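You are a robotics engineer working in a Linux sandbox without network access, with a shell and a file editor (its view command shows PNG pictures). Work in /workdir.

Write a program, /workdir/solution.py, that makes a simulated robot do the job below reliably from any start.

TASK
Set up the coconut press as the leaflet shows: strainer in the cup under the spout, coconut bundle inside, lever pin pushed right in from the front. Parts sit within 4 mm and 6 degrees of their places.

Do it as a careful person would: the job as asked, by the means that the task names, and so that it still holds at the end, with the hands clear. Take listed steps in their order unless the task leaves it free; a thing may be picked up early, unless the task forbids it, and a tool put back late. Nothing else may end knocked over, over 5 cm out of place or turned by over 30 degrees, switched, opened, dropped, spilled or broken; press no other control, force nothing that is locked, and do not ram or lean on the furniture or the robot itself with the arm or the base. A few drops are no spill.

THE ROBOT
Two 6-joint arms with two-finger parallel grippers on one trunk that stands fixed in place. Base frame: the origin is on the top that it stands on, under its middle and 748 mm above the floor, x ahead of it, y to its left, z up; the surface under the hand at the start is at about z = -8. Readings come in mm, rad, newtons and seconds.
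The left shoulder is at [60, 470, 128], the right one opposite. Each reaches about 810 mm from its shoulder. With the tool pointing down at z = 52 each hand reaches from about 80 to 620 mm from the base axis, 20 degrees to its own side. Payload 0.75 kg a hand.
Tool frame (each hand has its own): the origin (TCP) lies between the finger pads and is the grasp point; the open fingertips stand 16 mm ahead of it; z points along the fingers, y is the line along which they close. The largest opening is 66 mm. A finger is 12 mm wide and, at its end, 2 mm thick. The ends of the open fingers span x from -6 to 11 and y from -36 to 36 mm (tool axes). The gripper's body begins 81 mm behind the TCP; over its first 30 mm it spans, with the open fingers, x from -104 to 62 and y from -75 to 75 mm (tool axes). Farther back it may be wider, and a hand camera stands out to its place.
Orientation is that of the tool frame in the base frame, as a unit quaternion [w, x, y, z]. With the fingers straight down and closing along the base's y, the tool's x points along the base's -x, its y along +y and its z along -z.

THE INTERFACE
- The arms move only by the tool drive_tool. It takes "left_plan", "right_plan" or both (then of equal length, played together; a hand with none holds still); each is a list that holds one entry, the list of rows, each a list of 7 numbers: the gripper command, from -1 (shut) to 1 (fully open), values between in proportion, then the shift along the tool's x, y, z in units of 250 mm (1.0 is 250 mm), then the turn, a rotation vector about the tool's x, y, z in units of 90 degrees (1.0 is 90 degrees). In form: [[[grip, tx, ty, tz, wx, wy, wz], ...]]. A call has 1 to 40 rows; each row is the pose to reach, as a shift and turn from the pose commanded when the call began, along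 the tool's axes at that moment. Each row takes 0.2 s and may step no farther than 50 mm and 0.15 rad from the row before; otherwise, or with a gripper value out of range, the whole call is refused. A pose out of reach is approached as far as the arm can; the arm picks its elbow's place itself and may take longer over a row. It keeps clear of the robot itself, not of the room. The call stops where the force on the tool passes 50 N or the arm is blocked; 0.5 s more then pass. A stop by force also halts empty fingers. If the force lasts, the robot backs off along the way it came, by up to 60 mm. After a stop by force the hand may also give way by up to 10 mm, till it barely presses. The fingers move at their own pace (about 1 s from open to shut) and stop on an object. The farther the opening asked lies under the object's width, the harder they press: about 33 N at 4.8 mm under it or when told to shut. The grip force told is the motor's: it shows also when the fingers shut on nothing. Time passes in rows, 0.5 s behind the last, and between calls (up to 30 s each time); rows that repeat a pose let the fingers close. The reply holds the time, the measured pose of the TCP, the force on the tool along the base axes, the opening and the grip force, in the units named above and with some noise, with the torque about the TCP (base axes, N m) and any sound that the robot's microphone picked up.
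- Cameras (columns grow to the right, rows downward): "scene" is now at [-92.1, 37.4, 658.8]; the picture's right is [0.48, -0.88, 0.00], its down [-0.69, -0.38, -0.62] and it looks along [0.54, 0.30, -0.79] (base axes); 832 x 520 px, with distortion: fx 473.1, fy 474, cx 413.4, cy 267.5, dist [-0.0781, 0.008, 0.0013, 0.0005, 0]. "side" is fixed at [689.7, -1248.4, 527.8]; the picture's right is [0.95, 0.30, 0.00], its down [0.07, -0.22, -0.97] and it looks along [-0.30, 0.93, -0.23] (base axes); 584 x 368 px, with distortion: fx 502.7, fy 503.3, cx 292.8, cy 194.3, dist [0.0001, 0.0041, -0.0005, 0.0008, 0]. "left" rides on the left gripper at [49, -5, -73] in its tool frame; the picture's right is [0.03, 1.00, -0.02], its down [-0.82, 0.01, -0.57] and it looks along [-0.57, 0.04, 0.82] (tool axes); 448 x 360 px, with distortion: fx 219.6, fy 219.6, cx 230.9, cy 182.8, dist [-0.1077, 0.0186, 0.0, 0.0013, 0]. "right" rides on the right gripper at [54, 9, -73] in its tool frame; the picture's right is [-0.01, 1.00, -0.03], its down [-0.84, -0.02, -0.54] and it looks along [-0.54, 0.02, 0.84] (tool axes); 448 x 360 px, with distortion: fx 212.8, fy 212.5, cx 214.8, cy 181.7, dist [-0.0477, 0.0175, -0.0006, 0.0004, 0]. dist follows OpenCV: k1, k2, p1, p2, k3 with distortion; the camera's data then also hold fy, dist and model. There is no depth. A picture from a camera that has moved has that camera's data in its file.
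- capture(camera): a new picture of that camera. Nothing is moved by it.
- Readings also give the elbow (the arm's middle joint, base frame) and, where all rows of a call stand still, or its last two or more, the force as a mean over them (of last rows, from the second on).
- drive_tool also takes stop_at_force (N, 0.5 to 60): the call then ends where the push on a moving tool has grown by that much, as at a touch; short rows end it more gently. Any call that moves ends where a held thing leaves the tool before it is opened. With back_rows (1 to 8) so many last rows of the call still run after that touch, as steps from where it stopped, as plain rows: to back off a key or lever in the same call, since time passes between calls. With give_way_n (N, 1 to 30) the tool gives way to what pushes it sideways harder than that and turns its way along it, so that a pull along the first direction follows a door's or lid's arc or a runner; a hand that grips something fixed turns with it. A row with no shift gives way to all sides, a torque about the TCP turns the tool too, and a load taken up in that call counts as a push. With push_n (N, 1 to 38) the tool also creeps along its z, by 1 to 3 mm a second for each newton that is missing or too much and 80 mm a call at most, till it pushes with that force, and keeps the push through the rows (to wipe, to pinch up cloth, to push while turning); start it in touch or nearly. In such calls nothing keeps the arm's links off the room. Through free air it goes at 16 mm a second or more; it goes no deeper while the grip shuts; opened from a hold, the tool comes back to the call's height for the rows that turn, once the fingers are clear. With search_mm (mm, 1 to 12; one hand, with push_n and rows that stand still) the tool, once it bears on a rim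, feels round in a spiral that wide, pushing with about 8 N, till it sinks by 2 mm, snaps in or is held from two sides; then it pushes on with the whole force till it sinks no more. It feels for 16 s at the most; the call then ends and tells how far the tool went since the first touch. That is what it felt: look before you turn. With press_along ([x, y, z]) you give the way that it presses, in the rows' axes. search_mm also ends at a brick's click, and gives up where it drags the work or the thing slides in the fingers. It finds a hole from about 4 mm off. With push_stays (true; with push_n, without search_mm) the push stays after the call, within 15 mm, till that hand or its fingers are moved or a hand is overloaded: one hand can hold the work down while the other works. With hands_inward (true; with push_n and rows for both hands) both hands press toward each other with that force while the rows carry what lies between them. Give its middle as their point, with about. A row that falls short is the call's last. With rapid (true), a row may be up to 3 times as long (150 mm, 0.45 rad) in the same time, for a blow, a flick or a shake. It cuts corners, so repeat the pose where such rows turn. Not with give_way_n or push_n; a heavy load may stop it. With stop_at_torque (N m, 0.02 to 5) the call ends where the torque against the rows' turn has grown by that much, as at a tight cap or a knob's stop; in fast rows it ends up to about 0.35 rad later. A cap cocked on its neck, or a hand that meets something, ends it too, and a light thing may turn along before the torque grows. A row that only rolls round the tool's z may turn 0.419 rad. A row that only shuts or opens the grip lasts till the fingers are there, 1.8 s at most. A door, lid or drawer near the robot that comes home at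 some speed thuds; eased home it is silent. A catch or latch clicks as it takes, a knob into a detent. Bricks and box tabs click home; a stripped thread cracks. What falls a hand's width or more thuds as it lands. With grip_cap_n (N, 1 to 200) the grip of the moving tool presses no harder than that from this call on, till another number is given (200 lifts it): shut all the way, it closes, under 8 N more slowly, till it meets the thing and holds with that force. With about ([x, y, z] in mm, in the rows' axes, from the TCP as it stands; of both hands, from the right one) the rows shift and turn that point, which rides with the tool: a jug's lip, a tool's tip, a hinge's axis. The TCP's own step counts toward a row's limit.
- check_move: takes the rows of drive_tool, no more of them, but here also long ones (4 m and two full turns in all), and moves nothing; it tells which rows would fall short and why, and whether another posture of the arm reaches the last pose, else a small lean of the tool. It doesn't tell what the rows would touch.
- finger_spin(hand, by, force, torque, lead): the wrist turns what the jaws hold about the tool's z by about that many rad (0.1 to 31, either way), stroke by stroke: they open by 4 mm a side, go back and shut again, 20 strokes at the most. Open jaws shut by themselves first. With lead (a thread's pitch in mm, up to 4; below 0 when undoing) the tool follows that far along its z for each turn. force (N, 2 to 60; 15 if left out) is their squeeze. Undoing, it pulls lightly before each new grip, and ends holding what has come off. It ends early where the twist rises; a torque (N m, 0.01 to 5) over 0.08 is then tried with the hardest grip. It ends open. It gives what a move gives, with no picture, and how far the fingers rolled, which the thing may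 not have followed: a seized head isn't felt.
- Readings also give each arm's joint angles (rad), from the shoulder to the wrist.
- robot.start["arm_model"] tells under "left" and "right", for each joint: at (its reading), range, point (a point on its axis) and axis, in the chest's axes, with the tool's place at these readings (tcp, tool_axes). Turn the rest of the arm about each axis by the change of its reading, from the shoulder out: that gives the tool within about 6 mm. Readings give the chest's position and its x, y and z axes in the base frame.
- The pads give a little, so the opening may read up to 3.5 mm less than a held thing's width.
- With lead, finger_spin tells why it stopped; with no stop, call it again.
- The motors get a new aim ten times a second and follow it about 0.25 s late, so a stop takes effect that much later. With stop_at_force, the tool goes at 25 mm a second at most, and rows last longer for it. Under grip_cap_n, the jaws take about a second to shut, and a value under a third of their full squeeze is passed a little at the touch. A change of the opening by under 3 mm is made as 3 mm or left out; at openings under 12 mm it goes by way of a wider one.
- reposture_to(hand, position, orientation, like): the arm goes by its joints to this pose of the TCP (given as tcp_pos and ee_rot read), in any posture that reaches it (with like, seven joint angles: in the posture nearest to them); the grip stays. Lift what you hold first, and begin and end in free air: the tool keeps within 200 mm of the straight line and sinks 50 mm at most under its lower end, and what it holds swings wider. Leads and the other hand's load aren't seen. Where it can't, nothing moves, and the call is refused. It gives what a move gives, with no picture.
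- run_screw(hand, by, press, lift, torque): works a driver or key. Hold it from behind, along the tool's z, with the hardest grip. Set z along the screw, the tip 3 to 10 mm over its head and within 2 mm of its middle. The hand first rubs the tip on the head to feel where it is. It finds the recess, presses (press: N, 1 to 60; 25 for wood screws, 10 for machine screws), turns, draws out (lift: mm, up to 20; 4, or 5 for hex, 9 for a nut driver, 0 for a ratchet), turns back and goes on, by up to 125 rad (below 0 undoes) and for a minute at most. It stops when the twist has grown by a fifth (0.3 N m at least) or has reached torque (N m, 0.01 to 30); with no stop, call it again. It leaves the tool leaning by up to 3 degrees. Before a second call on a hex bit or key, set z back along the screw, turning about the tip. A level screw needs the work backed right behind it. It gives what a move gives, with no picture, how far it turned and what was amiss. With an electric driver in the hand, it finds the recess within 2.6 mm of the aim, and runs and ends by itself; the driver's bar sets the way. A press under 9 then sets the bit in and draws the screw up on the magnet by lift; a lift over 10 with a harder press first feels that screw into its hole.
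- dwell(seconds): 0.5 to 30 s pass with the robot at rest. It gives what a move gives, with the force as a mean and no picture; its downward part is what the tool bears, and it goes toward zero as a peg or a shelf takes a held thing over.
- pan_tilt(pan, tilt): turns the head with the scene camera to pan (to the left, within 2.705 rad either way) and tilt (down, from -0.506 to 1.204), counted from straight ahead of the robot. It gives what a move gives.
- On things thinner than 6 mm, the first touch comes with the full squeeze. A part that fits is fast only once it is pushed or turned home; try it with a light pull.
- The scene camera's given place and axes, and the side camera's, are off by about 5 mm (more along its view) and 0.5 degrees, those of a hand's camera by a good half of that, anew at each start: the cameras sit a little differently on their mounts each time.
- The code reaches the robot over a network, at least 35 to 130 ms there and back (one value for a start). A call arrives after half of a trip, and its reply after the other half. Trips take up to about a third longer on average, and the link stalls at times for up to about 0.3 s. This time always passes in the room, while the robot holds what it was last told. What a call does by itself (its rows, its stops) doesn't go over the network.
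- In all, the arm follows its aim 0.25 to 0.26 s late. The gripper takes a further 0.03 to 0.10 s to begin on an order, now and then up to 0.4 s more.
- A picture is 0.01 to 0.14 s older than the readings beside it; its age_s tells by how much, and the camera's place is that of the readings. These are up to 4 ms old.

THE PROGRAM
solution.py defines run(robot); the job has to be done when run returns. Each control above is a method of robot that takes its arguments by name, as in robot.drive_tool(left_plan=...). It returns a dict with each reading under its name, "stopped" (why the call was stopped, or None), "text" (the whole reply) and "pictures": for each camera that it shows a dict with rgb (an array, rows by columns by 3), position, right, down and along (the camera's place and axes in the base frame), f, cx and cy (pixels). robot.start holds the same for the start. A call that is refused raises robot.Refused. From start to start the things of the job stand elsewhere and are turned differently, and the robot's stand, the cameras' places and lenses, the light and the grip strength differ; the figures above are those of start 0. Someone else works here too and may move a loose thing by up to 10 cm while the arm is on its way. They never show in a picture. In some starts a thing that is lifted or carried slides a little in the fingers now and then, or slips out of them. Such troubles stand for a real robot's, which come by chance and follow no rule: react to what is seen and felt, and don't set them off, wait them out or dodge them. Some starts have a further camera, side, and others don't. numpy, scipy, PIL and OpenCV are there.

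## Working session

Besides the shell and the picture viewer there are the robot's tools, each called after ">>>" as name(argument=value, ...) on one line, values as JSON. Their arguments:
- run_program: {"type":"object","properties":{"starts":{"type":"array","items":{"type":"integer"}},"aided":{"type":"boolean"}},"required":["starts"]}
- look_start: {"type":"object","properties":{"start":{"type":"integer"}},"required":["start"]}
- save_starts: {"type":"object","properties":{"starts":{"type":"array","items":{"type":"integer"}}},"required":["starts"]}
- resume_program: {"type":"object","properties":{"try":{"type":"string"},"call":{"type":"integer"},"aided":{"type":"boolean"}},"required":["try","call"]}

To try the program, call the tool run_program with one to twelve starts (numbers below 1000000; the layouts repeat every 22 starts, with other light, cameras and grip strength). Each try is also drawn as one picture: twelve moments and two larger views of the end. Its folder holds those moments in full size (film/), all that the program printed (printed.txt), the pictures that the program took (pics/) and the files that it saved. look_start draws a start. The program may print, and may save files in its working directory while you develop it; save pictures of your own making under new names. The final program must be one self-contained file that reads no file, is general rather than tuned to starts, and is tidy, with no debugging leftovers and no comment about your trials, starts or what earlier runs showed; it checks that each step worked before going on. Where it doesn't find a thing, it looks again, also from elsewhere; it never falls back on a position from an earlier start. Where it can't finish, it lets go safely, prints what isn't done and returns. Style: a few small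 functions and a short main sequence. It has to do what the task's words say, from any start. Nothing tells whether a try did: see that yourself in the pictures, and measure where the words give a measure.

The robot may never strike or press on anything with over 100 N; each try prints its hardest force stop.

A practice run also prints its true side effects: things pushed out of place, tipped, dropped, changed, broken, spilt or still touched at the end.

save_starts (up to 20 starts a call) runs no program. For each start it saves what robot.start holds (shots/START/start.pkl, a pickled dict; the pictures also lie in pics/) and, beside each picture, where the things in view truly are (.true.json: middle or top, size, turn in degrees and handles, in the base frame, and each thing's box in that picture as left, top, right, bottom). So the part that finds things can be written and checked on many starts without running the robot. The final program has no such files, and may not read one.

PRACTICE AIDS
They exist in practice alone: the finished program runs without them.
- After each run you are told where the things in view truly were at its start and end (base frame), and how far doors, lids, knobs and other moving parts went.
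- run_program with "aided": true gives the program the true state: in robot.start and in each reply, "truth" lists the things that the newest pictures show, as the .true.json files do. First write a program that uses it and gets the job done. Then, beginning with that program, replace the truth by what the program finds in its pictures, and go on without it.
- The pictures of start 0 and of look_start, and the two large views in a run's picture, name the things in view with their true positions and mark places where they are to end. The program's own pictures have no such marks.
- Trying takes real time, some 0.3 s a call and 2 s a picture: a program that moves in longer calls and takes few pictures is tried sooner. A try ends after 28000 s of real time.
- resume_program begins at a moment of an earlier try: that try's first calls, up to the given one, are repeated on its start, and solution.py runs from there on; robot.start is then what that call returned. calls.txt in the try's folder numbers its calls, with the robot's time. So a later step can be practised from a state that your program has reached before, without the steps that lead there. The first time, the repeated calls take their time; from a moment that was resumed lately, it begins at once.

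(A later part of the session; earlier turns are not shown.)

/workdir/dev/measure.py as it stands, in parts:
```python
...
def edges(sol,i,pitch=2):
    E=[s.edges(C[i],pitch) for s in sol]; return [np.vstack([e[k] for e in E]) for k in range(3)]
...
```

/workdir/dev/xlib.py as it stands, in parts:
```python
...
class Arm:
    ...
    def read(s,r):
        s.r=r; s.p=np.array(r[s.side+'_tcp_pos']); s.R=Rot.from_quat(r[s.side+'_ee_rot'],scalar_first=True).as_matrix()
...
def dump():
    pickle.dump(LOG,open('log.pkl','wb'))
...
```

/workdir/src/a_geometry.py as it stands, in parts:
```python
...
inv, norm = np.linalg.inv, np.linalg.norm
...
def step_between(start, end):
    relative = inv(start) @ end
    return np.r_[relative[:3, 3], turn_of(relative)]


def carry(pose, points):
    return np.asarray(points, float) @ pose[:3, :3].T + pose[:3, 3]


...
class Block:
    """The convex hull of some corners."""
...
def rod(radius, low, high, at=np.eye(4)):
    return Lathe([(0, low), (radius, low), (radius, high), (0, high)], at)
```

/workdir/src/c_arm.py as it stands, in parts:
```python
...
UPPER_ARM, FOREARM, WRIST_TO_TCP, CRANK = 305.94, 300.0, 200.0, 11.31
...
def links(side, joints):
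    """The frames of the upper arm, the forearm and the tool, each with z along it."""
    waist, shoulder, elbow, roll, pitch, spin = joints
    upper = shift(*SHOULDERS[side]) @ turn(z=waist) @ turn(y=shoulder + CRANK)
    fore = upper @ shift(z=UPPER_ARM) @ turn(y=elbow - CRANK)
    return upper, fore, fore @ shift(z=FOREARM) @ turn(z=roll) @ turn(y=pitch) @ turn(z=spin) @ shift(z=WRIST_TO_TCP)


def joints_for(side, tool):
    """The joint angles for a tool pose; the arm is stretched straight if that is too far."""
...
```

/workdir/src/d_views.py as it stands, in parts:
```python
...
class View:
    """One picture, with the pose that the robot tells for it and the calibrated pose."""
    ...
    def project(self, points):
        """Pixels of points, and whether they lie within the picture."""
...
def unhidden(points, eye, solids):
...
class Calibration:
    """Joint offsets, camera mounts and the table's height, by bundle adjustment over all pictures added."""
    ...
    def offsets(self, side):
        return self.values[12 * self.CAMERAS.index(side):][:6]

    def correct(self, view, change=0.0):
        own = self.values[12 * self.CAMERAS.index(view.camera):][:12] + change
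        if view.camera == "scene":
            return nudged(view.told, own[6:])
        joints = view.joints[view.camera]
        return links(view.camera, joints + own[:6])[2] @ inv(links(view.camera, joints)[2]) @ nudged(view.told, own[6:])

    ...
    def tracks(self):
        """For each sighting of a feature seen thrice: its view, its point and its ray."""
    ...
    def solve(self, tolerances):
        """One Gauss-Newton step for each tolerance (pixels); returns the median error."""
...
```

>>> run_program(starts=[3], aided=true)

```text
start 3: the program ran to its end; ended at 197 s after 178 calls; force stops 0; side effects: none; picture: runs/006_start3/film.png
truly, at the start (base frame, mm): milk cup middle [122.0, 306.0, 24.0], turned -101.0 degrees; milk strainer middle [263.0, 414.0, 11.0], turned -76.0 degrees; spouted pan middle [360.0, 432.0, 10.0], turned -91.0 degrees; drain disc middle [367.0, 559.0, 5.0], turned -30.0 degrees; pierced sleeve middle [496.0, 414.0, 38.0], turned -147.0 degrees; coconut bundle middle [306.0, -78.0, 20.0], turned -101.0 degrees; plunger middle [83.0, 82.0, 28.0], turned -122.0 degrees; press lever middle [255.0, 187.0, 14.0], turned -97.0 degrees; pivot pin middle [373.0, -21.0, 9.0], turned -95.0 degrees; clamp plate middle [364.0, -486.0, 14.0], turned -115.0 degrees; plate rest middle [364.0, -486.0, 5.0], turned -115.0 degrees; powder drawer middle [252.0, -344.0, 22.0], turned -124.0 degrees; picture leaflet middle [546.0, -540.0, 137.0], turned -96.0 degrees; copper hopper middle [402.0, -266.0, 26.0], turned -91.0 degrees; wing nut middle [291.0, -246.0, 9.0], turned -145.0 degrees; spacer middle [169.0, -272.0, 13.0], turned -41.0 degrees
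truly, at the end (base frame, mm): milk cup middle [122.0, 306.0, 24.0], turned -101.0 degrees; milk strainer middle [263.0, 414.0, 11.0], turned -76.0 degrees; spouted pan middle [360.0, 432.0, 10.0], turned -91.0 degrees; drain disc middle [367.0, 559.0, 5.0], turned -30.0 degrees; pierced sleeve middle [496.0, 414.0, 38.0], turned -147.0 degrees; coconut bundle middle [306.0, -78.0, 20.0], turned -101.0 degrees; plunger middle [83.0, 82.0, 28.0], turned -122.0 degrees; press lever middle [255.0, 187.0, 14.0], turned -97.0 degrees; pivot pin middle [373.0, -21.0, 9.0], turned -95.0 degrees; clamp plate middle [364.0, -486.0, 14.0], turned -115.0 degrees; plate rest middle [364.0, -486.0, 5.0], turned -115.0 degrees; powder drawer middle [252.0, -344.0, 22.0], turned -124.0 degrees; picture leaflet middle [546.0, -540.0, 137.0], turned -96.0 degrees; spacer middle [169.0, -272.0, 13.0], turned -41.0 degrees; copper hopper middle [402.0, -266.0, 26.0], turned -91.0 degrees; wing nut middle [291.0, -246.0, 9.0], turned -145.0 degrees
```

```bash
cd /workdir; cat > dev/load.py <<'E'
import glob,pickle,sys,time
sys.path.insert(0,'/workdir/dev')
for _f in sorted(glob.glob('/workdir/src/*.py')): exec(compile(open(_f).read(),_f,'exec'))
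np.set_printoptions(precision=2,suppress=True,linewidth=170)
def sheet(t,f='/tmp/a.png',n=4):
    t=list(t)
    while len(t)%n: t.append(t[0]*0)
    cv2.imwrite(f,np.vstack([np.hstack(t[i:i+n]) for i in range(0,len(t),n)]))
E
cd dev; python3 -c "
from load import *
L=pickle.load(open('../runs/006_start3/log.pkl','rb'))
pq=None
for i,m in enumerate(L['moves']):
    s=m['side']; qa=joints_for(s,m['aim']); q=joints_for(s,m['told'])
    if m['tag']=='base': b=m['aim']; qb=qa
    if m['tag']=='survey': print(s,'dir',np.sign(qa-pq).astype(int) if pq is not None else '','err',q-qa)
    elif m['tag'] in('base','wait') or (m['tag'] in('ax0','ax2') and i<76) : print(m['tag'],(m['aim']-b)[:3,3],(m['told']-b)[:3,3].round(1),'err',q-qa,m['r'][s+'_wrist_force'])
    elif m['tag']=='grip': print(m['r']['left_gripper_width'],m['r']['left_gripper_force'],m['r']['t'])
    pq=qa
"
```

```text
left dir  err [-0.06  0.07  0.31 -0.39 -0.06 -0.04]
left dir [ 1 -1  1  1 -1  1] err [ 0.07  0.43 -0.43 -0.24  0.18  0.07]
left dir [-1  1 -1  1  1  1] err [ 0.16 -0.27  0.1   0.13  0.11  0.11]
left dir [-1 -1 -1 -1 -1 -1] err [-0.14  0.13 -0.23  0.23  0.52  0.14]
left dir [-1 -1  1  1 -1  1] err [-0.17  0.64 -0.41  0.33  0.5  -0.44]
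left dir [ 1  1 -1 -1  1  1] err [-0.38 -0.02  0.2   0.34  0.16 -0.05]
left dir [ 1 -1  1  1 -1  1] err [-0.31  0.94 -0.02 -0.01  0.3  -0.23]
left dir [ 1 -1  1 -1  1 -1] err [-0.05  1.17 -0.83  0.36  0.22  0.58]
right dir [-1  1 -1 -1  1 -1] err [ 0.54 -0.13  0.57 -0.08 -0.37  0.83]
right dir [ 1 -1  1  1 -1 -1] err [ 0.37  0.85  0.34 -0.73  0.04  0.1 ]
right dir [ 1  1 -1  1  1  1] err [ 0.16  1.21 -0.38 -0.73  0.45 -0.12]
right dir [ 1  1  1 -1  1 -1] err [ 0.46  1.4  -0.09 -0.45 -0.2   0.78]
right dir [ 1 -1  1 -1 -1  1] err [ 0.01  1.19 -0.22 -0.35  0.35 -0.07]
right dir [-1 -1 -1  1  1 -1] err [ 0.3  -0.04  0.66 -0.47 -0.54  0.21]
base [0. 0. 0.] [ 1.7 -2.9  3.9] err [-0.35  0.03 -0.81  0.01  0.3  -0.33] [1.1, 0.1, 4.8]
wait [0. 0. 0.] [ 1.7 -2.9  3.9] err [-0.35  0.03 -0.81  0.01  0.3  -0.33] [0.3, 0.8, 3.5]
wait [0. 0. 0.] [ 1.7 -2.9  3.9] err [-0.35  0.03 -0.81  0.01  0.3  -0.33] [1.1, -0.1, 3.3]
ax0 [2. 0. 0.] [ 2.4 -2.6  3.4] err [-0.4  -0.11 -0.57 -0.02  0.32 -0.27] [-0.9, 0.1, 3.9]
ax0 [4. 0. 0.] [ 3.3 -1.1  1.5] err [-0.24 -0.02 -0.28 -0.03  0.41 -0.11] [-2.9, 2.0, 1.1]
ax0 [6. 0. 0.] [ 3.8 -0.3  0.3] err [-0.29 -0.11  0.05  0.02  0.42 -0.17] [-3.3, 1.8, -0.4]
ax0 [8. 0. 0.] [ 4.4  0.1 -0.6] err [-0.34 -0.25  0.37 -0.01  0.35 -0.21] [-4.7, 2.7, -0.8]
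ax0 [10.  0.  0.] [ 5.9  0.5 -1.2] err [-0.31 -0.34  0.58 -0.    0.23 -0.19] [-5.2, 1.8, -2.4]
ax0 [8. 0. 0.] [ 6.2  0.4 -1.3] err [-0.13 -0.02  0.28  0.03  0.1  -0.  ] [-2.5, 1.4, 0.0]
ax0 [6. 0. 0.] [ 6.2  0.4 -1.3] err [ 0.07  0.3  -0.04  0.03  0.1   0.19] [0.5, -0.2, -0.5]
ax0 [4. 0. 0.] [ 6.2  0.4 -1.3] err [ 0.27  0.63 -0.36  0.03  0.09  0.29] [4.5, -1.6, 0.3]
ax0 [2. 0. 0.] [ 4.8 -0.2 -1.3] err [ 0.23  0.79 -0.51  0.02  0.08  0.24] [7.5, -4.1, 1.3]
ax0 [0. 0. 0.] [ 2.4 -0.2 -1.1] err [ 0.2   0.71 -0.47  0.02  0.12  0.21] [6.7, -3.6, 0.1]
ax0 [-2.  0.  0.] [ 0.9 -0.8 -1. ] err [ 0.15  0.84 -0.62  0.02  0.13  0.16] [6.5, -3.1, 0.8]
ax0 [-4.  0.  0.] [-1.2 -1.2 -1. ] err [ 0.07  0.87 -0.63  0.02  0.13  0.08] [6.0, -3.4, 0.8]
ax0 [-6.  0.  0.] [-3.5 -1.8 -0.6] err [-0.07  0.86 -0.7   0.02  0.2  -0.05] [6.6, -2.7, 1.1]
ax0 [-8.  0.  0.] [-5.2 -1.2 -0.7] err [ 0.08  0.85 -0.67  0.02  0.18 -0.02] [5.5, -3.4, -0.1]
ax0 [-6.  0.  0.] [-5.8 -0.7 -1.2] err [-0.12  0.41 -0.15  0.02  0.1   0.01] [2.0, -1.2, -0.2]
ax0 [-4.  0.  0.] [-5.8 -0.7 -1.2] err [-0.33  0.08  0.16  0.02  0.12 -0.21] [-1.5, 0.0, -0.3]
ax0 [-2.  0.  0.] [-5.5 -0.3 -1.5] err [-0.42 -0.15  0.44 -0.02  0.18 -0.28] [-4.4, 2.9, -1.1]
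ax0 [0. 0. 0.] [-3.4  0.3 -1.6] err [-0.29 -0.18  0.5  -0.01  0.16 -0.16] [-5.6, 2.8, -1.8]
ax2 [0. 0. 2.] [-1.  -0.6 -1.2] err [-0.16  0.53  0.13 -0.07  0.04 -0.01] [1.8, -1.1, -3.0]
ax2 [0. 0. 4.] [-2.8  0.3 -0.6] err [-0.28  0.48  0.46  0.06  0.15 -0.17] [0.0, 0.4, -4.9]
ax2 [0. 0. 6.] [-2.2  0.2  1.1] err [-0.24  0.6   0.4   0.06  0.09 -0.12] [0.9, -0.7, -5.5]
ax2 [0. 0. 8.] [-1.8  0.   3. ] err [-0.23  0.68  0.34  0.06  0.06 -0.12] [-0.3, -0.3, -4.6]
ax2 [ 0.  0. 10.] [-2.2  0.2  3.8] err [-0.21  0.72  0.54  0.03 -0.07 -0.09] [0.8, -0.7, -5.0]
ax2 [0. 0. 8.] [-2.2  0.2  3.9] err [-0.21  0.62  0.22  0.03  0.35 -0.09] [1.7, -0.5, -3.0]
ax2 [0. 0. 6.] [-1.7 -0.2  3.8] err [-0.22  0.41  0.05  0.01  0.38 -0.09] [1.7, -1.4, -0.7]
ax2 [0. 0. 4.] [-0.4 -1.1  4. ] err [-0.23  0.35 -0.34 -0.01  0.46 -0.1 ] [4.6, -3.2, 1.5]
ax2 [0. 0. 2.] [ 0.8 -1.6  3.3] err [-0.18  0.29 -0.54 -0.03  0.36 -0.04] [2.2, -1.7, 2.5]
ax2 [0. 0. 0.] [ 0.8 -1.7  2.5] err [-0.22  0.16 -0.65 -0.    0.49 -0.09] [2.7, -2.1, 2.9]
ax2 [ 0.  0. -2.] [ 1.3 -1.8  0.9] err [-0.23  0.08 -0.65  0.06  0.35 -0.12] [0.7, -0.9, 3.5]
ax2 [ 0.  0. -4.] [ 1.6 -1.7 -0.7] err [-0.12 -0.   -0.66 -0.02  0.3   0.01] [-0.6, -0.5, 3.9]
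ax2 [ 0.  0. -6.] [ 2.  -1.3 -2.1] err [-0.01 -0.01 -0.76 -0.02  0.42  0.13] [1.2, 0.7, 3.5]
ax2 [ 0.  0. -8.] [ 2.1 -1.7 -4.5] err [-0.07  0.06 -0.76 -0.02  0.34  0.07] [0.8, -0.1, 5.0]
ax2 [ 0.  0. -6.] [ 1.6 -1.4 -4.5] err [-0.13  0.16 -0.46  0.06  0.07 -0.02] [1.0, -0.1, 0.7]
ax2 [ 0.  0. -4.] [ 1.  -1.  -4.4] err [-0.05  0.35 -0.26 -0.03  0.02  0.09] [1.7, -1.0, -0.8]
ax2 [ 0.  0. -2.] [-0.2 -0.1 -4.7] err [-0.03  0.44  0.11 -0.01 -0.08  0.1 ] [1.4, -0.2, -3.2]
ax2 [0. 0. 0.] [-1.2  0.4 -4.3] err [-0.06  0.56  0.32  0.01 -0.04  0.06] [-3.0, 1.1, -4.3]
base [0. 0. 0.] [ -0.5  -3.3 -10.1] err [-0.36  1.74 -0.9   0.39  0.5  -0.59] [5.7, -14.6, 2.8]
wait [0. 0. 0.] [ -0.5  -3.3 -10.1] err [-0.36  1.74 -0.9   0.39  0.5  -0.59] [5.9, -14.5, 4.1]
wait [0. 0. 0.] [ -0.5  -3.3 -10.1] err [-0.36  1.74 -0.9   0.39  0.5  -0.59] [6.1, -14.4, 3.3]
65.9 0.0 190.4
49.9 0.0 192.2
33.0 0.0 193.6
17.0 0.0 195.4
0.0 15.9 196.8
```

```bash
cd /workdir; cat >> src/c_arm.py <<'E'


def gripper_solids(tool, width):
    finger = np.array([(-5, 0, 16), (7, 0, 16), (-5, 2.5, 16), (7, 2.5, 16),
                       (-16, 0, -70), (16, 0, -70), (-16, 42, -70), (16, 42, -70)], float) + [0, width / 2, 0]
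    return [Block(carry(tool, finger * [1, sign, 1])) for sign in (1, -1)]
E
cd dev; cat > g1.py <<'E'
from load import *
L=pickle.load(open('../runs/006_start3/log.pkl','rb'))
cal=Calibration(); V=[]; t=time.time()
for cam,p,j,w,tag in L['views']:
    v=View(cam,p,j,w); v.tag=tag; V.append(v)
    if cam in j: v.robot_solids=gripper_solids(links(cam,j[cam])[2],w[cam])
    if not tag: cal.add(v)
print(time.time()-t)
for tol in ((30,20,10,6),(4,2.5,1.5),(1,.7,.6),(.6,.6)):
    print(cal.solve(tol),len(cal.points),time.time()-t); print(cal.values[:36].reshape(3,12),cal.table)
print(np.bincount(cal.tracks()[0]))
for v in V:
    if v.camera!='side': v.pose=cal.correct(v)
pickle.dump((cal.values,[(v.pose) for v in V]),open('g1.pkl','wb'))
T=[]
for v in V:
    if v.tag=='grip' and v.camera=='scene':
        tool=links('left',v.joints['left']+cal.offsets('left'))[2]; c=v.project(carry(tool,[0,0,-110]))[0]; w=340*v.focal[0]/norm(carry(tool,[0,0,-110])-v.eye)
        T.append(cv2.resize(cv2.getRectSubPix(v.rgb[:,:,::-1].copy(),(int(w),int(w)),tuple(c)),(520,520),interpolation=cv2.INTER_CUBIC))
sheet([(255*(t/255.)**.6).astype(np.uint8) for t in T],n=3)
E
python3 g1.py
```

```text
2.9373371601104736
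0.41499473680598187 3 3.102419376373291
[[ 0.3   0.26  0.03 -2.1  -0.5  -2.79 -0.23 -1.15 -0.15 -0.09 -0.06 -0.09]
 [-2.13  0.04  0.17  4.52  1.89 -2.75 -0.99  1.45  3.8  -0.02  0.03  0.  ]
 [ 0.    0.    0.    0.    0.    0.   -2.43  6.33  5.96 -0.49  0.26  0.33]] 0.0
0.3558604387975213 397 3.223848581314087
[[ 0.34  0.25  0.19 -2.1  -0.61 -2.78 -0.02 -2.12  0.1  -0.19 -0.08 -0.12]
 [-2.14  0.05  0.23  4.54  1.81 -2.8  -1.17  1.18  4.53 -0.04  0.04  0.02]
 [-0.   -0.   -0.   -0.   -0.   -0.   -4.86  8.18  7.34 -0.4   0.39  0.34]] 0.0
0.3182866080315885 449 3.346047878265381
[[ 0.3   0.21  0.21 -2.09 -0.62 -2.81 -0.01 -2.45  0.19 -0.23 -0.08 -0.12]
 [-2.11 -0.    0.29  4.53  1.79 -2.82 -1.09  1.11  4.61 -0.05  0.02  0.04]
 [ 0.    0.    0.    0.    0.    0.   -5.07  8.65  7.34 -0.37  0.41  0.33]] -2.282007882732422
0.3301548000555482 453 3.42975115776062
[[ 0.3   0.21  0.21 -2.09 -0.61 -2.81  0.02 -2.47  0.19 -0.24 -0.08 -0.13]
 [-2.11 -0.01  0.3   4.53  1.79 -2.81 -1.05  1.11  4.64 -0.05  0.01  0.03]
 [ 0.    0.    0.    0.    0.    0.   -5.11  8.65  7.33 -0.37  0.41  0.33]] -2.367296129235699
[  6 224  32  47 221 202 129 151 200 159 286  91 231 204 262 175]
```

View /tmp/a.png

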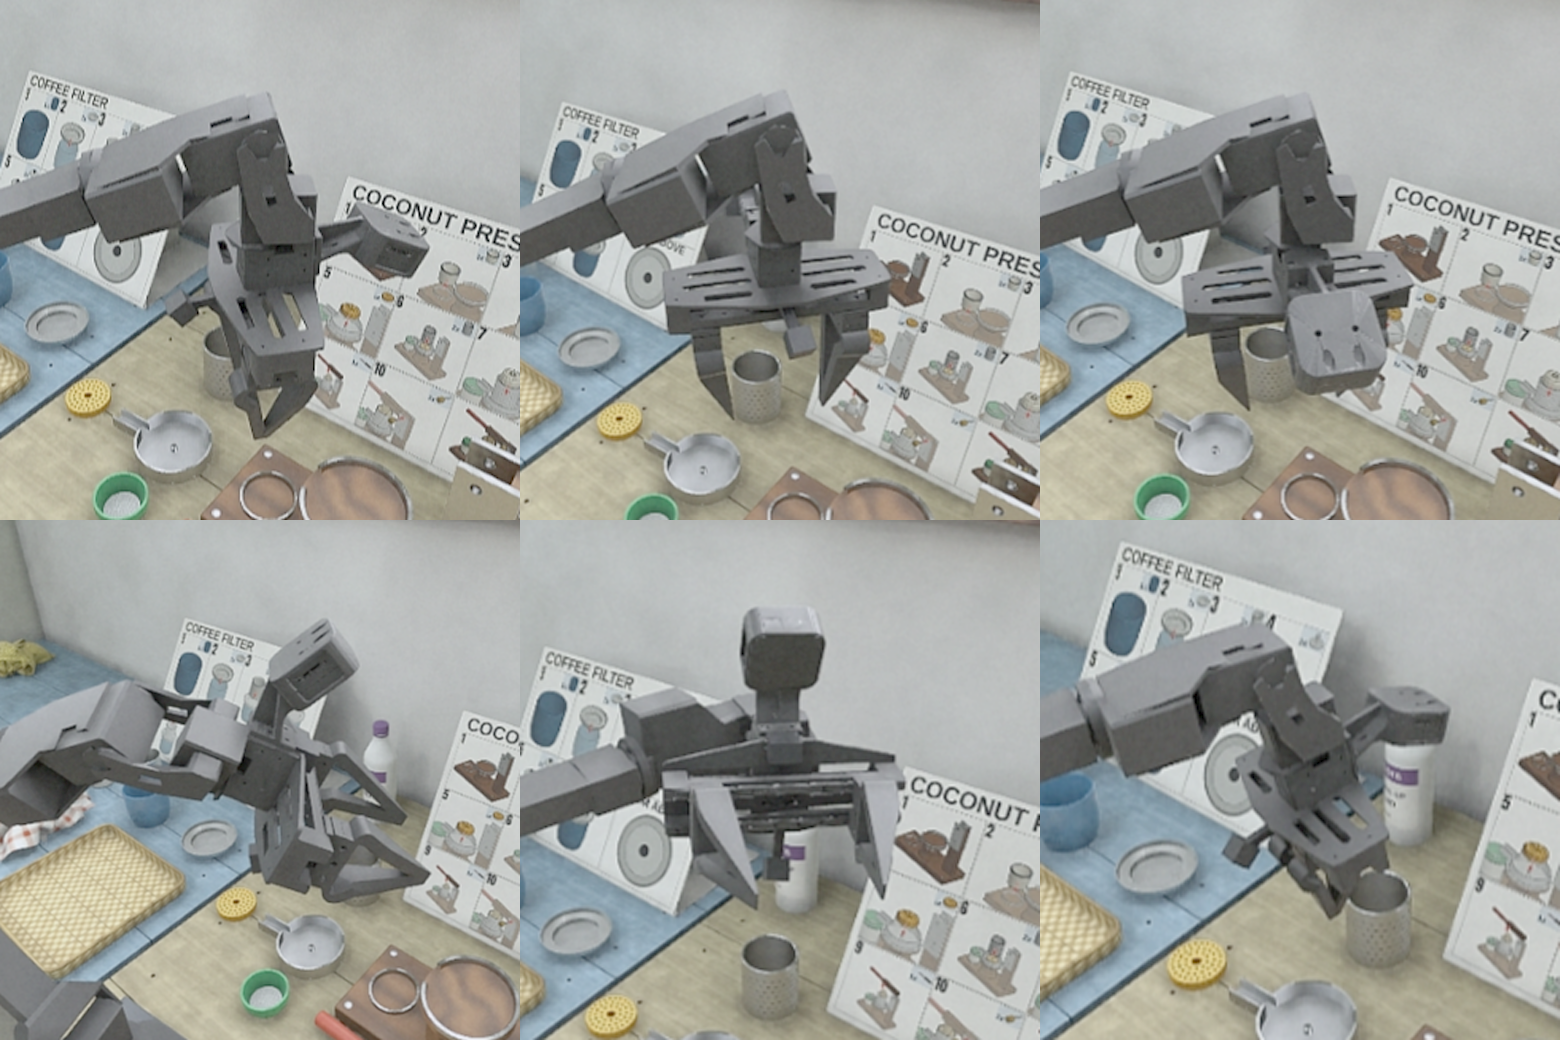

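```bash
cd /workdir; python3 - <<'E'
s=open('src/c_arm.py').read()
s=s[:s.index('def gripper_solids')]+'''FINGER = np.array([(x, y, z) for xs, thick, z in (((-6, 6), 2, 16), ((-31, 31), 22, -47), ((-31, 31), 24, -62))
                   for x in xs for y in (0, thick)], float)
PALM = [((-33, 33), (-75, 75), (-103, -64)), ((-27, 27), (-24, 24), (-140, -103)),
        ((-104, -52), (-23, 23), (-150, -96)), ((-60, -27), (-12, 12), (-145, -110)),
        ((33, 68), (-18, 18), (-95, -66))]


def gripper_solids(tool, width):
    fingers = [Block(carry(tool, (FINGER + [0, width / 2, 0]) * [1, sign, 1])) for sign in (1, -1)]
    return fingers + [Block(carry(tool, list(itertools.product(*spans)))) for spans in PALM]


def arm_solids(side, joints):
    upper, fore, tool = links(side, joints)
    return [rod(40, 0, UPPER_ARM, upper), rod(25, 0, 150, fore), rod(48, 150, FOREARM + 20, fore), rod(42, -WRIST_TO_TCP, -135, tool)]
'''
open('src/c_arm.py','w').write(s)
E
cat >> dev/load.py <<'E'
def overlay(v,solids,centre=None,w=None,size=440,occl=(),gamma=.7,pitch=2):
    E=[s.edges(v.eye,pitch) for s in solids]; X,T,O=[np.vstack([e[k] for e in E]) for k in range(3)]
    uv,ok=v.project(X); ok&=unhidden(X+.3*O,v.eye,list(solids)+list(occl)); uv=uv[ok]
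    if len(uv)==0 and centre is None: return np.zeros((size,size,3),np.uint8)
    c=(uv.min(0)+uv.max(0))/2 if centre is None else v.project(np.array(centre,float))[0]; w=w or np.ptp(uv,axis=0).max()+14; k=size/w*(1 if v.camera in('scene','side') else -1)
    im=cv2.warpAffine(v.rgb[:,:,::-1],np.array([[k,0,size/2-k*c[0]],[0,k,size/2-k*c[1]]]),(size,size),flags=cv2.INTER_CUBIC)
    im=(255*(im/255.)**gamma).astype(np.uint8)
    for u in (uv-c)*k+size/2: cv2.circle(im,tuple((u*16).astype(int)),12,(255,0,255),-1,cv2.LINE_AA,4)
    return im
E
cd dev; cat > g2.py <<'E'
from load import *
L=pickle.load(open('../runs/006_start3/log.pkl','rb')); vals,poses=pickle.load(open('g1.pkl','rb')); T=[]
for (cam,p,j,w,tag),P in zip(L['views'],poses):
    v=View(cam,p,j,w); v.pose=P; q=j['left']+vals[:6]; tool=links('left',q)[2]
    if tag=='grip' and cam=='scene' and len(T)<5: T.append(overlay(v,gripper_solids(tool,w['left'])+arm_solids('left',q),carry(tool,[0,0,-110]),300*v.focal[0]/norm(carry(tool,[0,0,-110])-v.eye),gamma=.6,pitch=3))
    if tag=='fing' and round(w['left']) in (66,33,0): T.append(overlay(v,gripper_solids(tool,w['left'])[:2],carry(tool,[0,0,-5]),{66:440,33:200,0:130}[round(w['left'])],gamma=.5)); print(step_between(tool,v.pose))
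sheet(T)
E
python3 g2.py
```

```text
[ 47.22  -0.1  -69.1  -34.56 -27.37  83.98]
[ 47.1    0.14 -69.14 -34.53 -27.43  83.89]
[ 47.29  -0.31 -69.29 -34.66 -27.26  83.79]
```

View /tmp/a.png

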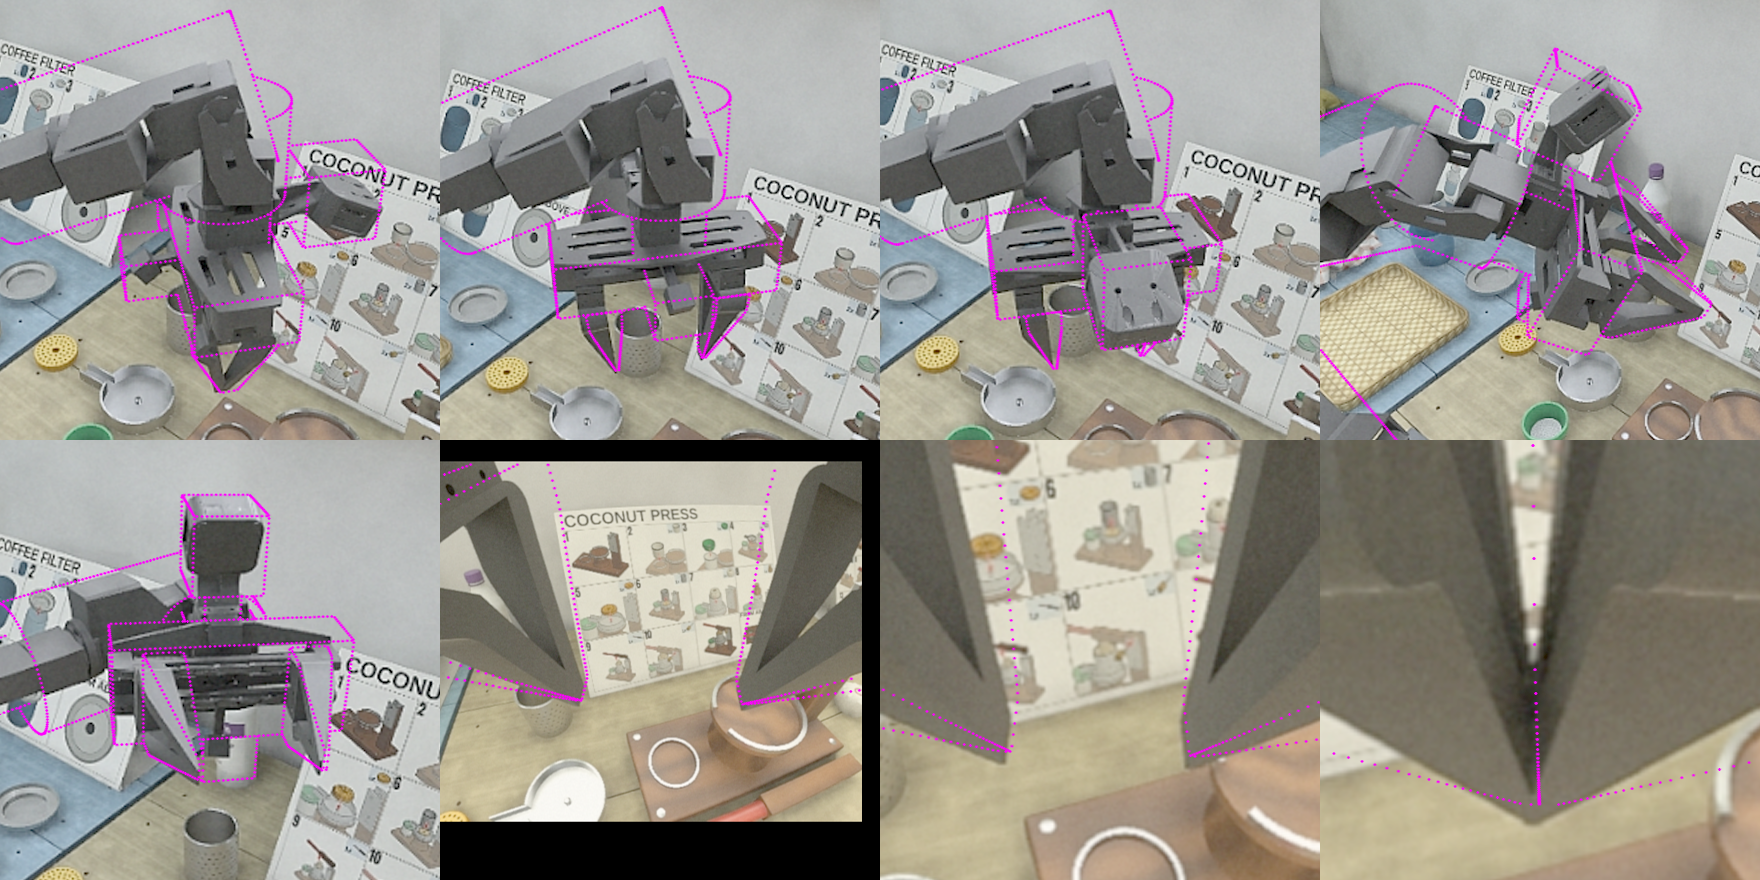

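```bash
cd /workdir; python3 - <<'E'
s=open('src/c_arm.py').read()
s=s.replace("(((-6, 6), 2, 16), ((-31, 31), 22, -47), ((-31, 31), 24, -62))","(((-6, 10), 3, 16), ((-31, 32), 24, -47), ((-31, 32), 26, -62))")
open('src/c_arm.py','w').write(s)
E
cat src/a_geometry.py src/c_arm.py dev/x3.py > solution.py
```

```text
(no output)
```

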